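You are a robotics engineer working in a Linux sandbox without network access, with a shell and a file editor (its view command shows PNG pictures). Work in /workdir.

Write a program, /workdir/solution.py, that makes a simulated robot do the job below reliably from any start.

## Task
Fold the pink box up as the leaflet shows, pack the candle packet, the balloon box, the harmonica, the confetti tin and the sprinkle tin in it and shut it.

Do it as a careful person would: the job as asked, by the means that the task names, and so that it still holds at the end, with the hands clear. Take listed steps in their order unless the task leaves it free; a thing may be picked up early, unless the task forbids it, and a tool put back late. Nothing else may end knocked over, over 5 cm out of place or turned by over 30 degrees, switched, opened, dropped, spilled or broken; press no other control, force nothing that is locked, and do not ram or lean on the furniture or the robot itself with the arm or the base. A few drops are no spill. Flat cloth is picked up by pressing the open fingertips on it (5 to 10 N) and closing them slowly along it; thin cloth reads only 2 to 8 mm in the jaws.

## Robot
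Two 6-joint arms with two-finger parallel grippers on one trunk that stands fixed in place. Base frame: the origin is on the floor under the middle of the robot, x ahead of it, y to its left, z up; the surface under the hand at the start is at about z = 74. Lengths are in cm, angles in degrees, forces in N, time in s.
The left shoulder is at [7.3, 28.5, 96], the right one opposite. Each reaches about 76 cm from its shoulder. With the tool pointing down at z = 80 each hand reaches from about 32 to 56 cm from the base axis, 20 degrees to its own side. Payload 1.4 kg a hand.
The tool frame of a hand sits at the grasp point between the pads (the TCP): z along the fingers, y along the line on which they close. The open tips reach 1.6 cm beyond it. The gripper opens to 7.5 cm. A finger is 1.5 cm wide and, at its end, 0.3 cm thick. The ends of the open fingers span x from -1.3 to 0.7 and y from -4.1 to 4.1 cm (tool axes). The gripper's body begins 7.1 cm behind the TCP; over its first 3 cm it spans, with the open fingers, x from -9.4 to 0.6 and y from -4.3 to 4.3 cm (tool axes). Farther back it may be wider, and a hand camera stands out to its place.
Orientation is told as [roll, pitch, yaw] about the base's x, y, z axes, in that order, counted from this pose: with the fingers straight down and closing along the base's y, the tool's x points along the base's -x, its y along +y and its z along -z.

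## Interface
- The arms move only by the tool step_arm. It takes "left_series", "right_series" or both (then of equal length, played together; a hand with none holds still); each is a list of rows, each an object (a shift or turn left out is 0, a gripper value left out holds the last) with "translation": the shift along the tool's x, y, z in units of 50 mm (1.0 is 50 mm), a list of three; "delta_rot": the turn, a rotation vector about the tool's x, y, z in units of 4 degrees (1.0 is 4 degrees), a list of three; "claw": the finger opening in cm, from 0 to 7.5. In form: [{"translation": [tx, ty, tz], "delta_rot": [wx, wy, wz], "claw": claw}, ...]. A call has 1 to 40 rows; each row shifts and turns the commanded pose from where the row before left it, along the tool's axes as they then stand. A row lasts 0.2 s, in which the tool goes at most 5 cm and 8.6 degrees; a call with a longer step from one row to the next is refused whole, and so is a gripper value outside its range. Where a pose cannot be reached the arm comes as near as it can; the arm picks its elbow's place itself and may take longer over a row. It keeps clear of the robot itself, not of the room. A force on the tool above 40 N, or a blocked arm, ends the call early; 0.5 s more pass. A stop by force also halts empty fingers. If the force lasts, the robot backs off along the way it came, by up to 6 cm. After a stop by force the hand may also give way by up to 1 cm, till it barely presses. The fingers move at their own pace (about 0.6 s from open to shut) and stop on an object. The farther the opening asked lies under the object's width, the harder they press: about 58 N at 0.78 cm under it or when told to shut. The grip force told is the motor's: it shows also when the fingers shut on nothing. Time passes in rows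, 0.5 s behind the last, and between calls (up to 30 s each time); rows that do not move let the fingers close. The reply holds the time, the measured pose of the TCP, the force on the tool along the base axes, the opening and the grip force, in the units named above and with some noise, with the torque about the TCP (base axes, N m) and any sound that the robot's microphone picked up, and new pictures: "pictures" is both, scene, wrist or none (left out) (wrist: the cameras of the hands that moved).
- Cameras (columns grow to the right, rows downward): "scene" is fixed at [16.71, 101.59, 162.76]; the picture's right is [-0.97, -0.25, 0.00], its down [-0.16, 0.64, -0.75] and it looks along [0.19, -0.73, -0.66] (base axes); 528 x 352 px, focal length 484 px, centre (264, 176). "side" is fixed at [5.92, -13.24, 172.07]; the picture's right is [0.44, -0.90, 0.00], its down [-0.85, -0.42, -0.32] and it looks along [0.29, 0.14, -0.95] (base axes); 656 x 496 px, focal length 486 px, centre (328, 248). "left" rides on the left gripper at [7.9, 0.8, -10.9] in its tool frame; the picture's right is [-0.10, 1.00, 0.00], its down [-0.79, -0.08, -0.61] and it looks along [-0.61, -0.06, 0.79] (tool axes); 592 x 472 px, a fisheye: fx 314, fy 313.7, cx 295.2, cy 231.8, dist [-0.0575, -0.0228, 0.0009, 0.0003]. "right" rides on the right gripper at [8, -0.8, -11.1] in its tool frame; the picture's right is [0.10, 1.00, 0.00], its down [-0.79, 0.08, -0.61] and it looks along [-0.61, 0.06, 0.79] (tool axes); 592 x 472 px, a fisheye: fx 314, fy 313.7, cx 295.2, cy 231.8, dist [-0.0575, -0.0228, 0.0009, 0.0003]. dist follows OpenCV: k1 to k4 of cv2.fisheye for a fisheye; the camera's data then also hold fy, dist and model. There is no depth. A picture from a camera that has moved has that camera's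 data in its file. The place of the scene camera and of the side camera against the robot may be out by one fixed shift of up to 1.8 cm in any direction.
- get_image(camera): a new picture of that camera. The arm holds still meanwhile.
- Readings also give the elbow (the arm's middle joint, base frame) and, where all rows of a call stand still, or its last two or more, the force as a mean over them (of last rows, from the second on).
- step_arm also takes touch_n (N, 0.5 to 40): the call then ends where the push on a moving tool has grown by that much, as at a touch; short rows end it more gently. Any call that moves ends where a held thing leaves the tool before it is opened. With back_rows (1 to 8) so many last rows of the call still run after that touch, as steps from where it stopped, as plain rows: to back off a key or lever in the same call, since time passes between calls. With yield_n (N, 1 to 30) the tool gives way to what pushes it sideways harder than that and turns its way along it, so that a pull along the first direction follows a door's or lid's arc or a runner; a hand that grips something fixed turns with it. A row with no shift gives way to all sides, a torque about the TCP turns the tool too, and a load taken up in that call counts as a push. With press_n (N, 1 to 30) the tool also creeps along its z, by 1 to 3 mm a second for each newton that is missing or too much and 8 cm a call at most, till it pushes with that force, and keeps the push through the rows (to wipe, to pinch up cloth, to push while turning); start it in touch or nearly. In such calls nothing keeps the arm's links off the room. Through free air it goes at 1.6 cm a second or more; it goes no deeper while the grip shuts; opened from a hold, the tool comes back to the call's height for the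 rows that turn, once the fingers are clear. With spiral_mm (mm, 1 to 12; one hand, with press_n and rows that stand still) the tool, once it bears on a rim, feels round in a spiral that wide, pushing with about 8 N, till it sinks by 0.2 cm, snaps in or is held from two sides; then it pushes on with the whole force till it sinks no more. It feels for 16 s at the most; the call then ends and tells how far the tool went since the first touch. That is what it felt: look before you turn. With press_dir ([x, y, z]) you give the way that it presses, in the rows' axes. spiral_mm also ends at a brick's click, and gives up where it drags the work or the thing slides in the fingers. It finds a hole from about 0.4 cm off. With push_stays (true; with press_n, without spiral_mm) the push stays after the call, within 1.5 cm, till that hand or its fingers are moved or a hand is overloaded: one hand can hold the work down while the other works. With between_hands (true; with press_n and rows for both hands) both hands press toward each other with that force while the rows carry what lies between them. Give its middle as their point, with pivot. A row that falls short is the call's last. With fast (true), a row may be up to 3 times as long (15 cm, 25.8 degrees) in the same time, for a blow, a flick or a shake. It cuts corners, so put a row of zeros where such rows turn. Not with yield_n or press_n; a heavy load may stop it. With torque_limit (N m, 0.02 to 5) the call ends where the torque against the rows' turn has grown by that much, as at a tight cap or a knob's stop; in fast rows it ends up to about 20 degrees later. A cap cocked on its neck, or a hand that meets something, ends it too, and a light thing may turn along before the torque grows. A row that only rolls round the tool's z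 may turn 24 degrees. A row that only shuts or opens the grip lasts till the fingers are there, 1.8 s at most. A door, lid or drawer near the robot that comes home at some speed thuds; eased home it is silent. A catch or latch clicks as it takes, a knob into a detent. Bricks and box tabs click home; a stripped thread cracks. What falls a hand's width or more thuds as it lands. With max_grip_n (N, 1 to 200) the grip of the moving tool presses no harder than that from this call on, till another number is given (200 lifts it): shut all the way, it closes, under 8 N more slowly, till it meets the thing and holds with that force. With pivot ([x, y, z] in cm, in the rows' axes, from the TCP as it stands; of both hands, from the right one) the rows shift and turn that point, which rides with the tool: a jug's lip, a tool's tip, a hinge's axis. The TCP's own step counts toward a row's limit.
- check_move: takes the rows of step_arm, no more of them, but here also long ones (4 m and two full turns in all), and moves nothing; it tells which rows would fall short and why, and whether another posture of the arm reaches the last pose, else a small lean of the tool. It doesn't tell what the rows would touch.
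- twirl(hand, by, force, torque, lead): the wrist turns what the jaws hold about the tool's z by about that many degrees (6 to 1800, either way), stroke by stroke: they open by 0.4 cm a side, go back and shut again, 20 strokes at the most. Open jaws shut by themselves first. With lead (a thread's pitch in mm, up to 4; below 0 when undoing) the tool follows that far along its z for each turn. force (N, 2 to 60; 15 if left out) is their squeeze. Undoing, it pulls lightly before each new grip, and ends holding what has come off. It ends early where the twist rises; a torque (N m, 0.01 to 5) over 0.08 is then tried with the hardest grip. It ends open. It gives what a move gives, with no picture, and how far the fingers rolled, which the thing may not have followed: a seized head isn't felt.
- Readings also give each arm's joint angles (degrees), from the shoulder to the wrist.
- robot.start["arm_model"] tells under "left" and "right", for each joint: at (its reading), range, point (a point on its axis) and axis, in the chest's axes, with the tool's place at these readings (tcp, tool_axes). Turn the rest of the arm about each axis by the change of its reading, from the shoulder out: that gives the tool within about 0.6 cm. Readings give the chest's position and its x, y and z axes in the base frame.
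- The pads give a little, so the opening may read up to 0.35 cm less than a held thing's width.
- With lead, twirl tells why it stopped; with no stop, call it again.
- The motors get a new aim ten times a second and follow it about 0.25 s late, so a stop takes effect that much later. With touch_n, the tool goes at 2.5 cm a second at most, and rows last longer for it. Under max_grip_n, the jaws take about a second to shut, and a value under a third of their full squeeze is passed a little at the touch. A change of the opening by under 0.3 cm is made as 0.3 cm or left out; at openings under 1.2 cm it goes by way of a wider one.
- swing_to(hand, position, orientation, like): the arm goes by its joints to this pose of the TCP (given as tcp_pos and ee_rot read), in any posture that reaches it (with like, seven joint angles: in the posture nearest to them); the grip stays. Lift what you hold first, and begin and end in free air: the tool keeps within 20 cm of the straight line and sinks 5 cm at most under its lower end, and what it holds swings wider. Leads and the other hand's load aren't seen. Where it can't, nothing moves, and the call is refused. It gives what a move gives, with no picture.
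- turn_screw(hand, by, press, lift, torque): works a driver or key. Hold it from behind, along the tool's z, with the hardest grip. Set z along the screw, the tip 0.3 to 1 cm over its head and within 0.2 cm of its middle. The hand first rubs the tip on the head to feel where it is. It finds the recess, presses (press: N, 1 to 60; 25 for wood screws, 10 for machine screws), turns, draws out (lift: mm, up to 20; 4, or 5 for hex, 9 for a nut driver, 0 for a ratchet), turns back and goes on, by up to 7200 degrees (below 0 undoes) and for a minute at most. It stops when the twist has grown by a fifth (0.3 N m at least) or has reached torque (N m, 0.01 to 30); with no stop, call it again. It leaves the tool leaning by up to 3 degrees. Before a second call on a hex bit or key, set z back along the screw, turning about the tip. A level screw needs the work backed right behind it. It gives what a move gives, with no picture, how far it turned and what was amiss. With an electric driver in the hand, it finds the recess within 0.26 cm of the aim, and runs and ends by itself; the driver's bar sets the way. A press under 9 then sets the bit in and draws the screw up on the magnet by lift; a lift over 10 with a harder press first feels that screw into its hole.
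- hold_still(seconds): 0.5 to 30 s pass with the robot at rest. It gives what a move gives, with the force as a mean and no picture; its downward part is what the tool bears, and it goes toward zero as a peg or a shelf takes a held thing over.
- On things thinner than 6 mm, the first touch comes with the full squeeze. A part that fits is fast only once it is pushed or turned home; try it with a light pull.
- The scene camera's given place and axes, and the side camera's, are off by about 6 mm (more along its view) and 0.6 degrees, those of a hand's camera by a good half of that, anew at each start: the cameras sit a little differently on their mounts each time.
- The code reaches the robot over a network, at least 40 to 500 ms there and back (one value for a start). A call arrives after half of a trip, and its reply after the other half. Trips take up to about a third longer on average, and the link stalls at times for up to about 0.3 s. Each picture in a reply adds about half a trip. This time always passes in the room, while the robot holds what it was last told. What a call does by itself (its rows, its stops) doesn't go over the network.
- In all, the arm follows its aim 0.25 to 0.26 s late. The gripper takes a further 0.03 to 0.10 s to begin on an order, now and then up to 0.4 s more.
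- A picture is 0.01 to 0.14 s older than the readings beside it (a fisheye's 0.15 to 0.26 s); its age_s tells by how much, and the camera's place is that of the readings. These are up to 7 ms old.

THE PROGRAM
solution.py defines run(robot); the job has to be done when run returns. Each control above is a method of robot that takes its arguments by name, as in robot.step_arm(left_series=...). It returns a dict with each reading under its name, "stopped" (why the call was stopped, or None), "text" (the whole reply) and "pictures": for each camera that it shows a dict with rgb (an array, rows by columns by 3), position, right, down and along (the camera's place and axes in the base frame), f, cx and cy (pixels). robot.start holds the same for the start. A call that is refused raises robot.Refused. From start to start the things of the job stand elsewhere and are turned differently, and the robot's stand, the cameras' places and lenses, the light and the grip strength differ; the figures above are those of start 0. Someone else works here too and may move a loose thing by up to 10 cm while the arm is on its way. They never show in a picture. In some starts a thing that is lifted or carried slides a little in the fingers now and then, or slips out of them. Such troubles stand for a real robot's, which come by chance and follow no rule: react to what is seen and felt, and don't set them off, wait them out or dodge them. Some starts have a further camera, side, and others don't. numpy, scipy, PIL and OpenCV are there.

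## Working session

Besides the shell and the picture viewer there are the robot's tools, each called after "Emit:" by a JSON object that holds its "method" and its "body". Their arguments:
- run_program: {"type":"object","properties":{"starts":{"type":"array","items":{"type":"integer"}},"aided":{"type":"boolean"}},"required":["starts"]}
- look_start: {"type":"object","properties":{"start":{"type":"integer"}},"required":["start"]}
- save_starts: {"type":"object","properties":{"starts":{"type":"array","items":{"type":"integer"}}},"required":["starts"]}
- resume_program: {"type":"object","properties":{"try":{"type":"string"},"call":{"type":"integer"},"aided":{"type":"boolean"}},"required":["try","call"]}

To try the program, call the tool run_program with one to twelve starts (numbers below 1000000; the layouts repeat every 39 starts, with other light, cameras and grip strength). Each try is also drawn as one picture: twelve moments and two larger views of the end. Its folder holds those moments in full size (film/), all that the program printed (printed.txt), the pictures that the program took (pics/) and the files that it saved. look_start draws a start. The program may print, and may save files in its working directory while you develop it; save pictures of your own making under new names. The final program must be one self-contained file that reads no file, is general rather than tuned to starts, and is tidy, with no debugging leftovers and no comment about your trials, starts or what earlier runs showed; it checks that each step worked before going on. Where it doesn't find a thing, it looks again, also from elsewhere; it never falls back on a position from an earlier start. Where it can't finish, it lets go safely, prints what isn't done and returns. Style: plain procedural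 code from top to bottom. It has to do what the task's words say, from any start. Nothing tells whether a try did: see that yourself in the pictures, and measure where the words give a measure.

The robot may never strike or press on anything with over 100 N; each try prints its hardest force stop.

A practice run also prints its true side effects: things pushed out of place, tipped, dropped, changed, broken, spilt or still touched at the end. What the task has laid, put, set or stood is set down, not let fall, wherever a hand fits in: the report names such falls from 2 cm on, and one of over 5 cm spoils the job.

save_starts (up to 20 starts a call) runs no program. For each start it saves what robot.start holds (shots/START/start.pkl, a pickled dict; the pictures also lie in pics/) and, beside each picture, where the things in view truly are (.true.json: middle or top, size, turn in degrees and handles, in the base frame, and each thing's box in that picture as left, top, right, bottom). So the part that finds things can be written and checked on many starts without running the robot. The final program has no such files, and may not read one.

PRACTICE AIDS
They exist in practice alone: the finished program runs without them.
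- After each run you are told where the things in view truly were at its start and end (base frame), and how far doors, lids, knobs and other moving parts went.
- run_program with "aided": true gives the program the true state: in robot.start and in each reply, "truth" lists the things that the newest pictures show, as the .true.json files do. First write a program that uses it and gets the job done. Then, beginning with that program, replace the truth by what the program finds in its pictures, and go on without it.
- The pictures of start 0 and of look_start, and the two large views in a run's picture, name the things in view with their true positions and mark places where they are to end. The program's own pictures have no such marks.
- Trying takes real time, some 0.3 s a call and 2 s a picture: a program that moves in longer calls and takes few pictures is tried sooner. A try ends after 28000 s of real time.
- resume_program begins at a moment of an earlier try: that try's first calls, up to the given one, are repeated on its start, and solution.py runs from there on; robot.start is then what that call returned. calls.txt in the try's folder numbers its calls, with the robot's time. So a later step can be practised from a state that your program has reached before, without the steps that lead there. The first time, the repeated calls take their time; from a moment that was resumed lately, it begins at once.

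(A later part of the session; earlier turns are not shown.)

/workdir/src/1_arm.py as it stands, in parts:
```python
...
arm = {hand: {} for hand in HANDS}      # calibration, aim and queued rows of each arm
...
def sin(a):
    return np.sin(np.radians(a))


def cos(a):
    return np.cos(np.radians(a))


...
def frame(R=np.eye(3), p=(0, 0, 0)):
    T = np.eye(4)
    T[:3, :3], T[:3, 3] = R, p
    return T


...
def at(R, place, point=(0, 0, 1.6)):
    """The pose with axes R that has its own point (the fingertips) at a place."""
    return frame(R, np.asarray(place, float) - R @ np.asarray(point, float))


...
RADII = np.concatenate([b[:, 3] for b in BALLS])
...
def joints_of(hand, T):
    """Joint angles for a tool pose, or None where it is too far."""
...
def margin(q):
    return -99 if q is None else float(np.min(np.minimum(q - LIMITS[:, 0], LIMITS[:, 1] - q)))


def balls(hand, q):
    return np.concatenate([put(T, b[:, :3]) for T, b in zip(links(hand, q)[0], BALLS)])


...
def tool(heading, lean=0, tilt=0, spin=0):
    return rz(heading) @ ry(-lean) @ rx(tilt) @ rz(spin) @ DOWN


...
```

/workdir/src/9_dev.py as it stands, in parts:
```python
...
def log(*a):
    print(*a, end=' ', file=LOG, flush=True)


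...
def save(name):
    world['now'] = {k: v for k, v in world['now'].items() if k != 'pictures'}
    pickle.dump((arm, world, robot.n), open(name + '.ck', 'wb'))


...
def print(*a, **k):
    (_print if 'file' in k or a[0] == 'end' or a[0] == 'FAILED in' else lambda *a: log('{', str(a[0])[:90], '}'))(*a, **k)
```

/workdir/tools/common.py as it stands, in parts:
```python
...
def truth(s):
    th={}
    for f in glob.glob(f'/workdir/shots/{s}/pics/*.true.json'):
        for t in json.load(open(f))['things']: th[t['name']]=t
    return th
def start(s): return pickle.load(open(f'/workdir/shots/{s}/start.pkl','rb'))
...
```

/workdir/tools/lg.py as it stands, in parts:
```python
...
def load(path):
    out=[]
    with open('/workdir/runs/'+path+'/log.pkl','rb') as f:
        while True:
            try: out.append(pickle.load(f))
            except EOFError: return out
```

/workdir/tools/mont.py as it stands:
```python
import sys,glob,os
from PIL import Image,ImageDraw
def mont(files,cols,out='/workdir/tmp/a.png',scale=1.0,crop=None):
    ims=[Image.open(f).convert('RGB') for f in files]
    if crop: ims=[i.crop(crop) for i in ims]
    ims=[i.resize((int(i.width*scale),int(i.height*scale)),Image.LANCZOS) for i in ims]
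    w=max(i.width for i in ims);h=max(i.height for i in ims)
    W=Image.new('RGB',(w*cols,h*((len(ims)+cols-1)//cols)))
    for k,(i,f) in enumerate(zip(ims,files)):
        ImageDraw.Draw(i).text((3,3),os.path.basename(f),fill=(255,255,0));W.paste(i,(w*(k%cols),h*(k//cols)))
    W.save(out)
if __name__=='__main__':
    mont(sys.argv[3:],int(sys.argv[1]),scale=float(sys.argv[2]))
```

View /workdir/runs/115_start32/film.png

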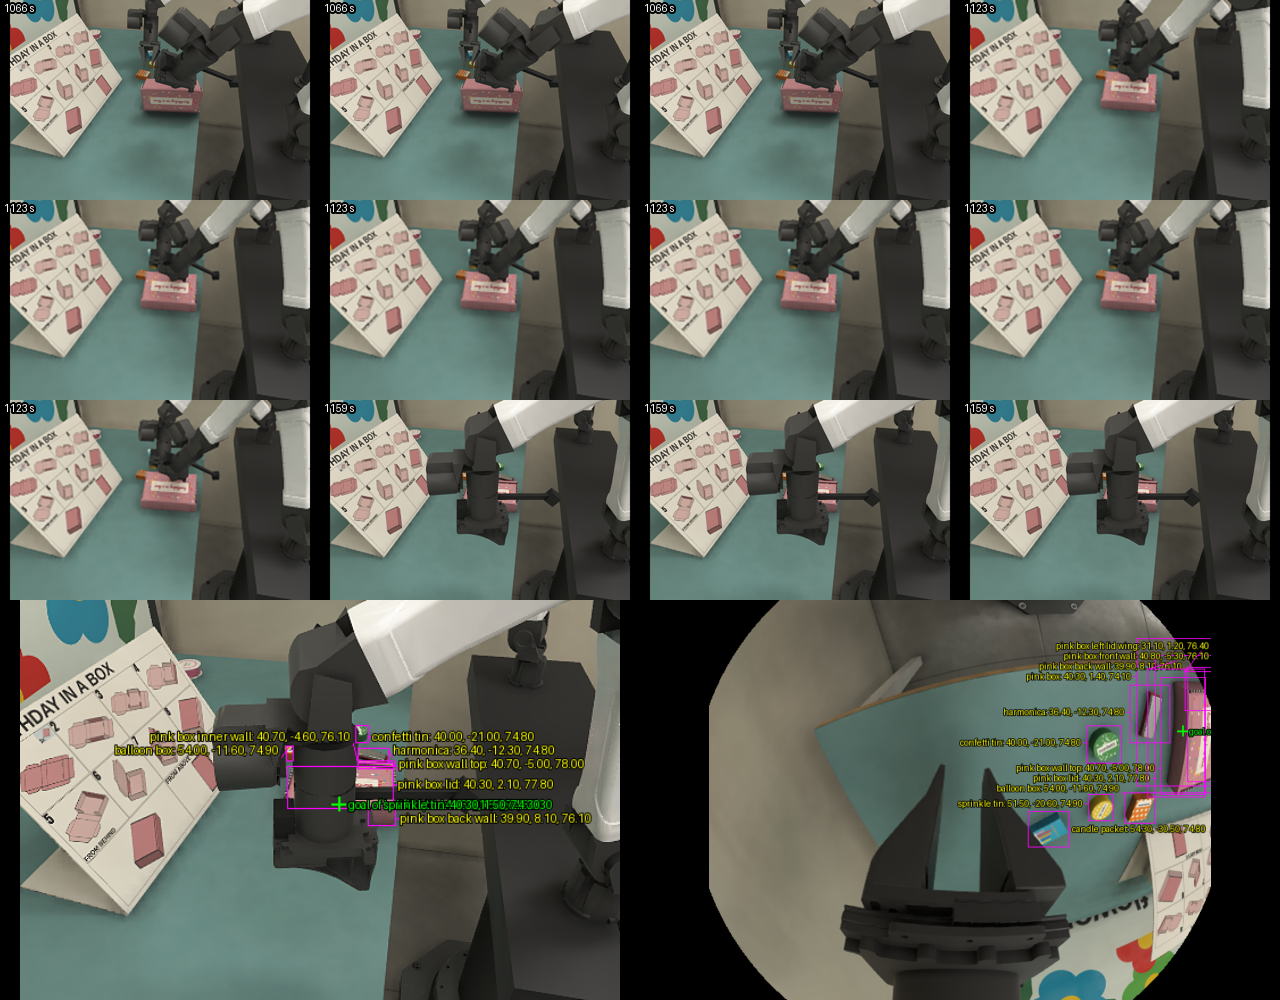

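```bash
cd /workdir
cp dev/c3.py dev/c3_worked.py; cat tools/dry2.py; cat tools/lg.py tools/sol.py tools/common.py tools/maps.py
```

```text
"""Kinematics-only dry run of the dev build: dry2.py START..."""
import sys,os,types;sys.path.insert(0,'/workdir/tools');os.chdir('/workdir/tmp')
import numpy as np,common
def one(s):
    M=types.ModuleType('sol');exec(compile(open('/workdir/solution.py').read(),'solution.py','exec'),M.__dict__);M.DRY=True
    st=common.start(s);st['truth']=list(common.truth(s).values());A,W=M.arm,M.world
    class Fake:
        Refused=KeyError;start=st
        def reply(f):
            r={'stopped':None}
            for h in M.HANDS:
                q=M.joints_of(h,A[h]['aim'])-A[h]['offset'];T=M.pose_of(h,q)
                r.update({h+'_tcp_pos':T[:3,3],h+'_ee_rot':M.Rotation.from_matrix(T[:3,:3]@M.DOWN).as_euler('xyz',degrees=True),h+'_joint angles':np.insert(q,2,0),h+'_grip_width':max(A[h]['claw'],.2),h+'_contact_force':[0,0,0],h+'_grasp_force':10})
            return r
        def step_arm(f,**k):
            for h in M.HANDS:
                for r in k.get(h+'_series',[]): assert np.linalg.norm(r['translation'])<1 and np.linalg.norm(r['delta_rot'])<2.14,r
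            return f.reply()
        def swing_to(f,**k): return f.reply()
        def hold_still(f,**k): return f.reply()
        def get_image(f,camera): return {'pictures':{camera:st['pictures'][camera]}}
    go0=M.go
    def go(h,*a,**k):
        q0=M.joints_of(h,A[h]['aim']);go0(h,*a,**k);q1=M.joints_of(h,A[h]['aim']);bad={}
        for t in(.25,.5,.75,1):
            q=q0+(q1-q0)*t;b=M.balls(h,q)
            for n,v in(('arms',M.clearance(h,q)-1),('table',(b[:-2,2]-M.RADII[:-2]).min()-74),('body',(b[7:,0]-M.RADII[7:]).min()-17),('margin',M.margin(q)-3)):
                if v<bad.get(n,0): bad[n]=round(float(v),1)
        if M.margin(q1+A[h]['sag'])<0: bad['cmd']=1
        if bad: M.log('!!',h[0],sys._getframe(1).f_code.co_name,bad)
    M.go=go;G=W['angles']
    M.look=lambda h,*n:M.send()
    M.fit_camera=lambda p,c:(c,[],np.zeros(0))
    def after(n,fn):
        f=getattr(M,n)
        def w(*a,**k): r=f(*a,**k);fn(r,*a);return r
        setattr(M,n,w)
    key=lambda n:'top' if n=='hood' else n
    after('prise',lambda r,n,*a:G.update({key(n):7}))
    after('stroke',lambda r,n,*a:(G.update({key(n):.55*(r-10)+(12 if r>111 else 0)+(8 if r>150 else 0)-(15 if r>150 and G[key(n)]<55 else 0)+8*(n=='hood')}),M.log(len(A['left']['rows']))))
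    after('sweep_ear',lambda r,e:G.update({'front ear'+e:70}));after('tuck_ear',lambda r,e:G.update({'back ear'+e:92}))
    after('raise_front',lambda r:G.update(front=88));after('stand_far_side',lambda r:G.update(sideL=76,sideR=76))
    after('squeeze_front',lambda r:G.update(front=90,top=90,inner=90,sideL=90,sideR=90));after('lift_lid',lambda r:G.update(back=28));after('stand_lid',lambda r:G.update(back=45,lid=10))
    if os.path.exists('/workdir/tools/dry_more.py'): exec(open('/workdir/tools/dry_more.py').read(),dict(locals(),**globals()))
    M.run(Fake());print(s,open('trace.txt').read())
for s in sys.argv[1:]: one(int(s))
import pickle
def load(path):
    out=[]
    with open('/workdir/runs/'+path+'/log.pkl','rb') as f:
        while True:
            try: out.append(pickle.load(f))
            except EOFError: return out
"""import the current sources as a module (no dev part)"""
import glob,types,numpy as np
M=types.ModuleType('sol');exec(compile(''.join(open(f).read() for f in sorted(glob.glob('/workdir/src/[1-8]_*.py'))),'sol','exec'),M.__dict__)
np.set_printoptions(precision=1,suppress=True,linewidth=200,legacy='1.25')
import json,pickle,glob,numpy as np,cv2
from PIL import Image
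def truth(s):
    th={}
    for f in glob.glob(f'/workdir/shots/{s}/pics/*.true.json'):
        for t in json.load(open(f))['things']: th[t['name']]=t
    return th
def start(s): return pickle.load(open(f'/workdir/shots/{s}/start.pkl','rb'))
def project(pic,P):
    P=np.asarray(P,float); d=P-np.array(pic['position'])
    x=d@np.array(pic['right']);y=d@np.array(pic['down']);z=d@np.array(pic['along'])
    if pic.get('model')=='fisheye':
        r=np.hypot(x,y)+1e-9; t=np.arctan2(r,z); k=pic['dist']
        td=t*(1+k[0]*t**2+k[1]*t**4+k[2]*t**6+k[3]*t**8)
        return np.stack([pic['cx']+pic['f']*td*x/r,pic['cy']+pic['fy']*td*y/r],-1)
    return np.stack([pic['cx']+pic['f']*x/z,pic['cy']+pic['f']*y/z],-1)
def ortho(pic,c,yaw,xr,yr,ppc,z):
    y=np.radians(yaw);R=np.array([[np.cos(y),-np.sin(y)],[np.sin(y),np.cos(y)]])
    u,v=np.meshgrid(np.arange(xr[0],xr[1],1/ppc),np.arange(yr[1],yr[0],-1/ppc))
    p=np.stack([u,v],-1)@R.T+np.array(c[:2])
    P=np.concatenate([p,np.full(u.shape+(1,),z)],-1)
    q=project(pic,P).astype(np.float32)
    return cv2.remap(pic['rgb'],q[...,0],q[...,1],cv2.INTER_CUBIC)
import sys;sys.path.insert(0,'tools')
from common import *
ims=[]
for s in map(int,sys.argv[1:]):
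    st=start(s);P=st['pictures']
    a=ortho(P['side'],(0,0),-90,(-75,50),(0,95),3,74);b=ortho(P['scene'],(0,0),-90,(-75,50),(0,95),3,74)
    im=np.where((a.sum(2)==0)[...,None],b,a).copy()
    for x in range(0,100,20): cv2.line(im,(0,(95-x)*3),(375,(95-x)*3),(255,255,0),1) if x in(20,60) else 0
    for y in(-30,30): cv2.circle(im,((75-y)*3,89*3),4,(255,0,0),-1)
    cv2.putText(im,str(s),(5,20),0,.7,(255,255,255),2);ims.append(im)
Image.fromarray(np.vstack([np.hstack(ims[i:i+4]) for i in range(0,len(ims),4)])).save('tmp/a.png')
```

```bash
cd /workdir; cat > tmp/t.py <<'E'
import sys;sys.path.insert(0,'tools')
from common import *; from sol import M
names=['candle packet','balloon box','harmonica','confetti tin','sprinkle tin']
for s in range(39):
    t=truth(s); out=[]
    for n in names:
        if n not in t: out.append('   ?   '); continue
        x,y=t[n]['centre'][:2]; r=np.hypot(x-6,y+30); l=np.hypot(x-6,y-30)
        out.append(f"{x:.0f},{y:.0f}"+(f"[R{r:.0f} L{l:.0f} a{(t[n]['yaw']-np.degrees(np.arctan2(y+30,x-6))+90)%180-90:.0f}]" if r>57 else ''))
    b=t['pink box']; print(s,'box %.0f,%.0f/%.0f'%(*b['centre'][:2],b['yaw']),' '.join(out))
print({n:truth(0)[n]['size'] for n in names}); print({n:truth(7)[n]['size'] for n in names})
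M.arm['left']['aim']=M.frame(M.tool(0),[30,45,95])
for spin in (0,30,60,90):
    row=[]
    for lean in (0,15,25,32,38,42,50,60):
        best=0
        for r in np.arange(40,76,.5):
            T=M.at(M.tool(0,lean,0,spin),[6+r,-30,74.5+.85*np.sin(np.radians(lean))*np.cos(np.radians(spin))])
            q=M.joints_of('right',T)
            if q is not None and M.margin(q)>1 and q[2]>22 and (M.balls('right',q)[:-2,2]-M.RADII[:-2]).min()>74.2: best=r
        row.append(best)
    print(spin,row)
E
python tmp/t.py
```

```text
0 box 39,12/-16 28,-12 37,-28 35,-16 51,-20 29,-26
1 box 54,20/21 36,10 47,-11 49,-23 34,-20 45,-0
2 box 54,20/22 62,-1[R63 L64 a48] 71,-16[R67 L80 a44] 53,-18 42,-15 50,-7
3 box 46,26/29 58,2[R61 L59 a56] 45,-6 33,-5 26,22 25,3
4 box 44,20/-10 57,-2[R59 L60 a41] 51,-14 46,-2 31,2 34,-8
5 box 33,11/23 34,-20 52,-17 41,-10 51,-5 37,-31
6 box 47,13/3 50,-9 61,-14[R57 L70 a-22] 51,-32 66,3[R68 L66 a-19] 52,-23
7 box 39,16/-24 35,-29 39,-13 48,-7 55,-14 46,-15
8 box 50,14/1 50,-11 41,-10 59,-7[R57 L65 a-1] 61,-15[R57 L71 a-55] 68,4[R71 L68 a48]
9 box 43,14/13 36,-11 54,-14 43,-22 27,-4 43,-7
10 box 42,28/-35 33,-8 58,8[R64 L56 a50] 49,1 55,-9 29,3
11 box 52,17/11 57,-16 72,-3[R71 L73 a51] 47,-5 60,-7[R59 L66 a50] 37,-6
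12 box 41,16/10 49,-4 30,-21 38,-6 29,-7 43,-16
13 box 36,23/31 38,-6 51,-6 23,4 55,3[R59 L56 a3] 54,-14
14 box 49,18/-3 50,-26 35,-26 26,-12 52,-10 37,-10
15 box 42,34/8 29,-8 50,-2 36,7 28,3 38,-0
16 box 39,19/14 41,-24 59,-4[R59 L63 a-83] 46,-7 30,-10 50,-22
17 box 46,15/26 41,-16 46,-28 30,-4 54,-12 39,-8
18 box 39,25/3 44,-13 37,-25 57,14[R67 L54 a13] 56,3[R60 L57 a-9] 43,-3
19 box 50,17/-7 33,-4 29,-22 36,-17 24,-7 56,-15
20 box 37,20/32 32,-18 26,-6 35,-2 24,3 50,-3
21 box 50,31/-2 39,-4 43,8 52,-14 56,-5 47,-3
22 box 40,13/6 33,-19 46,-16 25,-3 46,-6 36,-8
23 box 33,10/-7 21,-25 47,-20 39,-24 36,-14 29,-16
24 box 43,28/-34 33,-10 55,-4 30,2 48,5 54,4[R60 L55 a41]
25 box 43,28/-11 60,-13 45,6 43,-3 54,8[R61 L53 a10] 31,2
26 box 51,25/16 64,5[R68 L63 a61] 52,-1 41,-11 58,-18 40,5
27 box 52,8/-31 40,-18 54,-19 35,-6 35,-25 42,-31
28 box 36,16/-14 40,-17 47,-7 24,-20 23,-3 30,-5
29 box 39,8/23 37,-24 45,-15 25,-14 34,-14 58,-4[R59 L62 a-16]
30 box 36,22/19 39,-21 30,-3 21,-4 42,1 18,11
31 box 53,26/-36 56,-18 59,-1[R61 L62 a63] 46,-4 43,-20 67,3[R69 L67 a18]
32 box 44,10/15 54,-30 54,-12 36,-12 40,-21 52,-21
33 box 46,4/-6 48,-19 60,-29 62,-12[R59 L70 a-23] 63,-5[R62 L67 a-16] 72,-8[R70 L76 a13]
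34 box 48,20/14 53,-19 65,-16[R60 L74 a-89] 33,-10 47,-4 68,-2[R68 L70 a-40]
35 box 41,5/14 32,-19 43,-22 38,-32 59,-16 51,-19
36 box 39,13/-30 32,-22 28,-10 51,-27 54,-10 44,-12
37 box 50,18/-9 38,-11 52,-17 44,-30 49,-6 67,-7[R65 L71 a-88]
38 box 47,13/0 41,-16 56,-26 52,-10 64,-19[R60 L76 a17] 43,-8
{'candle packet': [4.0, 7.0, 1.7], 'balloon box': [4.5, 5.0, 1.8], 'harmonica': [7.0, 2.5, 1.7], 'confetti tin': [4.4, 4.4, 1.7], 'sprinkle tin': [4.0, 4.0, 1.8]}
{'candle packet': [4.0, 7.0, 1.7], 'balloon box': [4.5, 5.0, 1.8], 'harmonica': [7.0, 2.5, 1.7], 'confetti tin': [4.4, 4.4, 1.7], 'sprinkle tin': [4.0, 4.0, 1.8]}
0 [48.5, 55.5, 60.0, 63.0, 65.5, 67.0, 70.0, 0]
30 [49.0, 56.0, 60.5, 63.5, 66.0, 67.5, 70.5, 0]
60 [50.5, 57.5, 62.0, 65.0, 67.0, 68.5, 71.0, 74.0]
90 [53.0, 59.5, 64.0, 66.5, 69.0, 70.0, 72.5, 74.5]
```

```bash
cd /workdir; cat > tools/slots.py <<'E'
import numpy as np
from scipy.optimize import minimize
S=[(7,4,0),(5,4.5,0),(7,2.5,0),(4.4,4.4,1),(4,4,1)]
def rim(l,w,rd):
    if rd: a=np.linspace(0,2*np.pi,24,endpoint=False); return np.c_[np.cos(a),np.sin(a)]*l/2
    t=np.linspace(-1,1,9); return np.r_[np.c_[t*l/2,0*t+w/2],np.c_[t*l/2,0*t-w/2],np.c_[0*t+l/2,t*w/2],np.c_[0*t-l/2,t*w/2]]
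def R(a): a=np.radians(a); return np.array([[np.cos(a),-np.sin(a)],[np.sin(a),np.cos(a)]])
def sd(P,s,p):
    Q=(P-p[:2])@R(p[2])
    if s[2]: return np.hypot(*Q.T)-s[0]/2
    d=np.abs(Q)-np.array(s[:2])/2; return np.hypot(*np.maximum(d,0).T)+np.minimum(d.max(1),0)
def fing(w,h,lean=20):
    x=np.linspace(-.9-h*np.tan(np.radians(lean)),1+h*np.tan(np.radians(45-lean)),5); y=w/2+.25+.3+.42*h
    return np.r_[np.c_[x,0*x+y],np.c_[x,0*x-y]]
def cl(P,show=False):
    c=[]
    for i,(s,p) in enumerate(zip(S,P)):
        r=rim(*s)@R(p[2]).T+p[:2]
        c.append(('goal',i,min(8.3-np.abs(r[:,0]).max(),4.8-np.abs(r[:,1]-.16).max())+.45))
        f=fing(s[1],3.5)@R(p[2]).T+p[:2]
        c.append(('wall',i,min(9.5-np.abs(f[:,0]).max(),f[:,1].min()+5.85,7.5-f[:,1].max(),sd(np.c_[np.abs(f[:,0]),f[:,1]],(4.6,2,0),np.array([7.4,7.2,0])).min())+.35))
        f=fing(s[1],1.5)@R(p[2]).T+p[:2]
        for j in range(i):
            c.append(('gap',(i,j),sd(r,S[j],P[j]).min())); c.append(('fing',(i,j),sd(f,S[j],P[j]).min()+.35))
    if show: print(sorted([(round(v,2),a,b) for a,b,v in c])[:14])
    return np.array([v for _,_,v in c])
rng=np.random.default_rng(0);res=[]
import time;t0=time.time()
while time.time()-t0<200:
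    H=[rng.choice([0,90]) for _ in range(3)]+[rng.choice([0,45,90,-30]) for _ in range(2)]
    x=rng.uniform(-1,1,(5,2))*[6,3]
    f=lambda x:np.log(np.exp(-8*cl(np.c_[x.reshape(5,2),H])).sum())/8
    r=minimize(f,x.ravel(),method='BFGS',options=dict(maxiter=40));P=np.c_[r.x.reshape(5,2),H];res.append((cl(P).min(),P))
res.sort(key=lambda r:-r[0]);print(len(res))
for v,P in res[:6]: print(round(v,2),P.round(1).tolist());cl(P,True)
E
python tools/slots.py 2>&1 | cut -c1-330 | sed 's/np.float64//g'
```

```text
/workdir/tools/slots.py:32: RuntimeWarning: overflow encountered in exp
  f=lambda x:np.log(np.exp(-8*cl(np.c_[x.reshape(5,2),H])).sum())/8
scipy/optimize/_numdiff.py:686: RuntimeWarning: invalid value encountered in subtract
  df = [f_eval - f0 for f_eval in f_evals]
/workdir/tools/slots.py:32: RuntimeWarning: overflow encountered in exp
  f=lambda x:np.log(np.exp(-8*cl(np.c_[x.reshape(5,2),H])).sum())/8
/workdir/tools/slots.py:32: RuntimeWarning: overflow encountered in exp
  f=lambda x:np.log(np.exp(-8*cl(np.c_[x.reshape(5,2),H])).sum())/8
scipy/optimize/_numdiff.py:686: RuntimeWarning: invalid value encountered in subtract
  df = [f_eval - f0 for f_eval in f_evals]
/workdir/tools/slots.py:32: RuntimeWarning: overflow encountered in exp
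  f=lambda x:np.log(np.exp(-8*cl(np.c_[x.reshape(5,2),H])).sum())/8
scipy/optimize/_numdiff.py:686: RuntimeWarning: invalid value encountered in subtract
  df = [f_eval - f0 for f_eval in f_evals]
240
0.23 [[2.5, -1.9, 0.0], [-5.5, 2.0, 0.0], [-4.9, -2.6, 0.0], [4.7, 2.7, 45.0], [-0.3, 3.1, 0.0]]
[((0.23), 'wall', 0), ((0.26), 'fing', (4, 0)), ((0.27), 'goal', 4), ((0.29), 'fing', (2, 1)), ((0.29), 'wall', 1), ((0.29), 'wall', 2), ((0.33), 'wall', 3), ((0.38), 'fing', (3, 0)), ((0.38), 'gap', (2, 0)), ((0.38), 'goal', 2), 
0.03 [[5.1, -2.1, 0.0], [-5.5, 1.5, 90.0], [-2.0, -2.6, 0.0], [-0.5, 2.6, 45.0], [4.2, 3.1, -30.0]]
[((0.03), 'fing', (4, 0)), ((0.03), 'wall', 0), ((0.05), 'wall', 4), ((0.12), 'fing', (2, 1)), ((0.12), 'gap', (2, 0)), ((0.12), 'goal', 0), ((0.12), 'wall', 1), ((0.27), 'goal', 4), ((0.34), 'gap', (2, 1)), ((0.34), 'wall', 2), (
-0.08 [[0.1, 0.2, 90.0], [-5.3, -2.2, 90.0], [-5.3, 2.8, 0.0], [5.1, -1.8, 45.0], [5.1, 3.1, 45.0]]
[((-0.08), 'fing', (3, 0)), ((-0.08), 'wall', 3), ((-0.07), 'gap', (2, 0)), ((-0.07), 'goal', 2), ((0.08), 'wall', 4), ((0.11), 'fing', (4, 3)), ((0.3), 'fing', (1, 0)), ((0.3), 'wall', 1), ((0.35), 'goal', 4), ((0.42), 'goal', 1)
-0.1 [[-5.9, 1.4, 90.0], [5.6, 2.4, 90.0], [2.7, -3.0, 0.0], [-1.7, 0.1, -30.0], [0.6, 3.5, 90.0]]
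[((-0.1), 'gap', (4, 3)), ((-0.08), 'gap', (3, 2)), ((-0.08), 'goal', 4), ((-0.08), 'wall', 2), ((-0.03), 'fing', (4, 1)), ((-0.03), 'gap', (3, 0)), ((-0.03), 'wall', 0), ((-0.03), 'wall', 1), ((0.33), 'fing', (4, 3)), ((0.43), 'f
-0.11 [[-0.1, 2.5, 0.0], [6.1, 2.0, 0.0], [4.2, -2.6, 0.0], [-6.0, 1.9, -30.0], [-2.0, -2.3, 0.0]]
[((-0.11), 'wall', 3), ((-0.1), 'fing', (3, 0)), ((-0.1), 'fing', (4, 0)), ((-0.1), 'wall', 4), ((0.17), 'gap', (1, 0)), ((0.17), 'goal', 1), ((0.18), 'gap', (3, 0)), ((0.29), 'fing', (2, 1)), ((0.29), 'wall', 1), ((0.3), 'wall', 
-0.27 [[5.2, -2.4, 0.0], [-2.9, -2.2, 90.0], [-1.5, 4.4, 0.0], [2.3, 1.5, -30.0], [-6.8, 2.6, 0.0]]
[((-0.27), 'gap', (3, 2)), ((-0.26), 'gap', (3, 0)), ((-0.24), 'goal', 2), ((-0.24), 'wall', 0), ((-0.06), 'wall', 4), ((-0.02), 'goal', 4), ((0.01), 'gap', (4, 2)), ((0.02), 'fing', (3, 0)), ((0.02), 'goal', 0), ((0.18), 'wall', 
```

```bash
cd /workdir; python tools/mont.py 4 0.6 $(for s in 1 5 9 12 17 22 27 28 29 35 36 37; do ls shots/$s/pics/*right.png; done)
```

```text
(no output)
```

View /workdir/tmp/a.png

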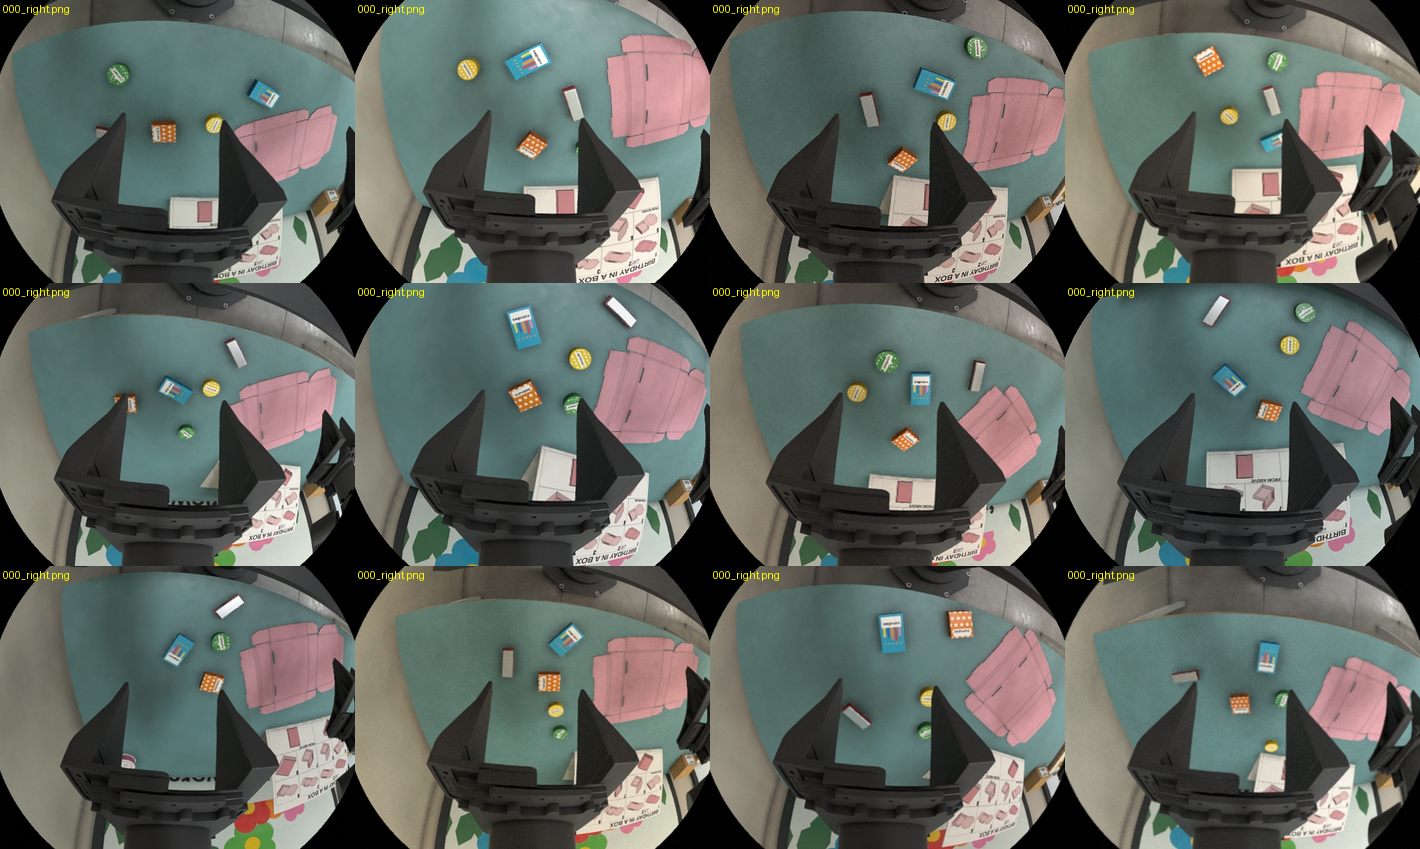

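```bash
cd /workdir; cat > tmp/t.py <<'E'
import sys;sys.path.insert(0,'tools')
from common import *
names=['candle packet','balloon box','harmonica','confetti tin','sprinkle tin']
rows=[[] for n in names];meds=[]
for s in range(39):
    st=start(s);p=st['pictures']['right'];rgb=p['rgb'].astype(float)
    teal=(rgb[...,1]>1.15*rgb[...,0])&(rgb[...,1]>40)
    med=np.median(rgb[teal],0);meds.append(med/med[1])
    tr={t['name']:t for t in json.load(open(f'shots/{s}/pics/000_right.true.json'))['things']}
    for k,n in enumerate(names):
        if n in tr:
            key=[k_ for k_ in tr[n] if 'box' in k_][0]; l,t,r,b=tr[n][key];cx,cy=int((l+r)/2),int((t+b)/2)
            if 45<cx<545 and 45<cy<175 and len(rows[k])<8: rows[k].append(cv2.resize(p['rgb'][cy-45:cy+45,cx-45:cx+45],None,fx=2,fy=2,interpolation=cv2.INTER_CUBIC))
Image.fromarray(np.vstack([np.hstack(r+[np.zeros((180,180,3),np.uint8)]*(8-len(r))) for r in rows])).save('tmp/a.png')
m=np.array(meds);print(m.mean(0),m.min(0),m.max(0))
E
python tmp/t.py
```

```text
Traceback (most recent call last):
  File "/workdir/tmp/t.py", line 12, in <module>
    key=[k_ for k_ in tr[n] if 'box' in k_][0]; l,t,r,b=tr[n][key];cx,cy=int((l+r)/2),int((t+b)/2)
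        ~~~~~~~~~~~~~~~~~~~~~~~~~~~~~~~~~~~^^^
IndexError: list index out of range
```

View /workdir/tmp/a.png

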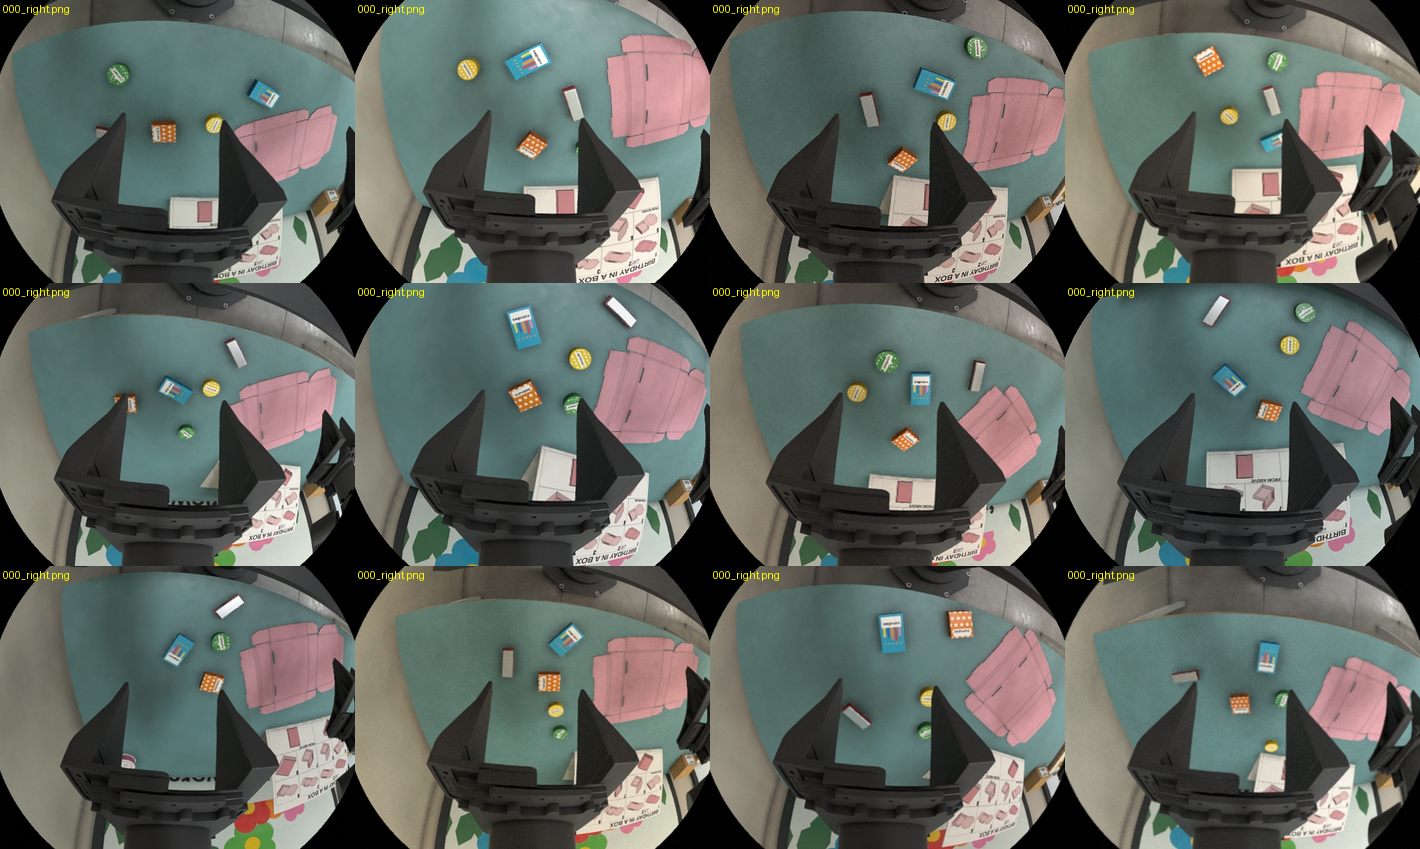

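```bash
cd /workdir; python -c "
import json;print([t for t in json.load(open('shots/1/pics/000_right.true.json'))['things'] if t['name']=='harmonica'])"; sed -i "s/key=\[k_ for k_ in tr\[n\] if 'box' in k_\]\[0\]/key=[k_ for k_,v in tr[n].items() if isinstance(v,list) and len(v)==4][0]/" tmp/t.py; python tmp/t.py
```

```text
[{'name': 'harmonica', 'centre': [48.6, -23.4, 74.8], 'size': [7.0, 2.5, 1.7], 'yaw': 78.0, 'tilt': 0, 'foot_top_z': [74.0, 75.7], 'box': [159, 209, 183, 229]}]Traceback (most recent call last):
  File "/workdir/tmp/t.py", line 12, in <module>
    key=[k_ for k_,v in tr[n].items() if isinstance(v,list) and len(v)==4][0]; l,t,r,b=tr[n][key];cx,cy=int((l+r)/2),int((t+b)/2)
        ~~~~~~~~~~~~~~~~~~~~~~~~~~~~~~~~~~~~~~~~~~~~~~~~~~~~~~~~~~~~~~~~~~^^^
IndexError: list index out of range
```

```bash
cd /workdir; sed -i "s/if n in tr:/if n in tr and 'box' in tr[n]:/" tmp/t.py; python tmp/t.py
```

```text
[0.76005318 1.         0.95388402] [0.70634921 1.         0.90677966] [0.83486239 1.         1.        ]
```

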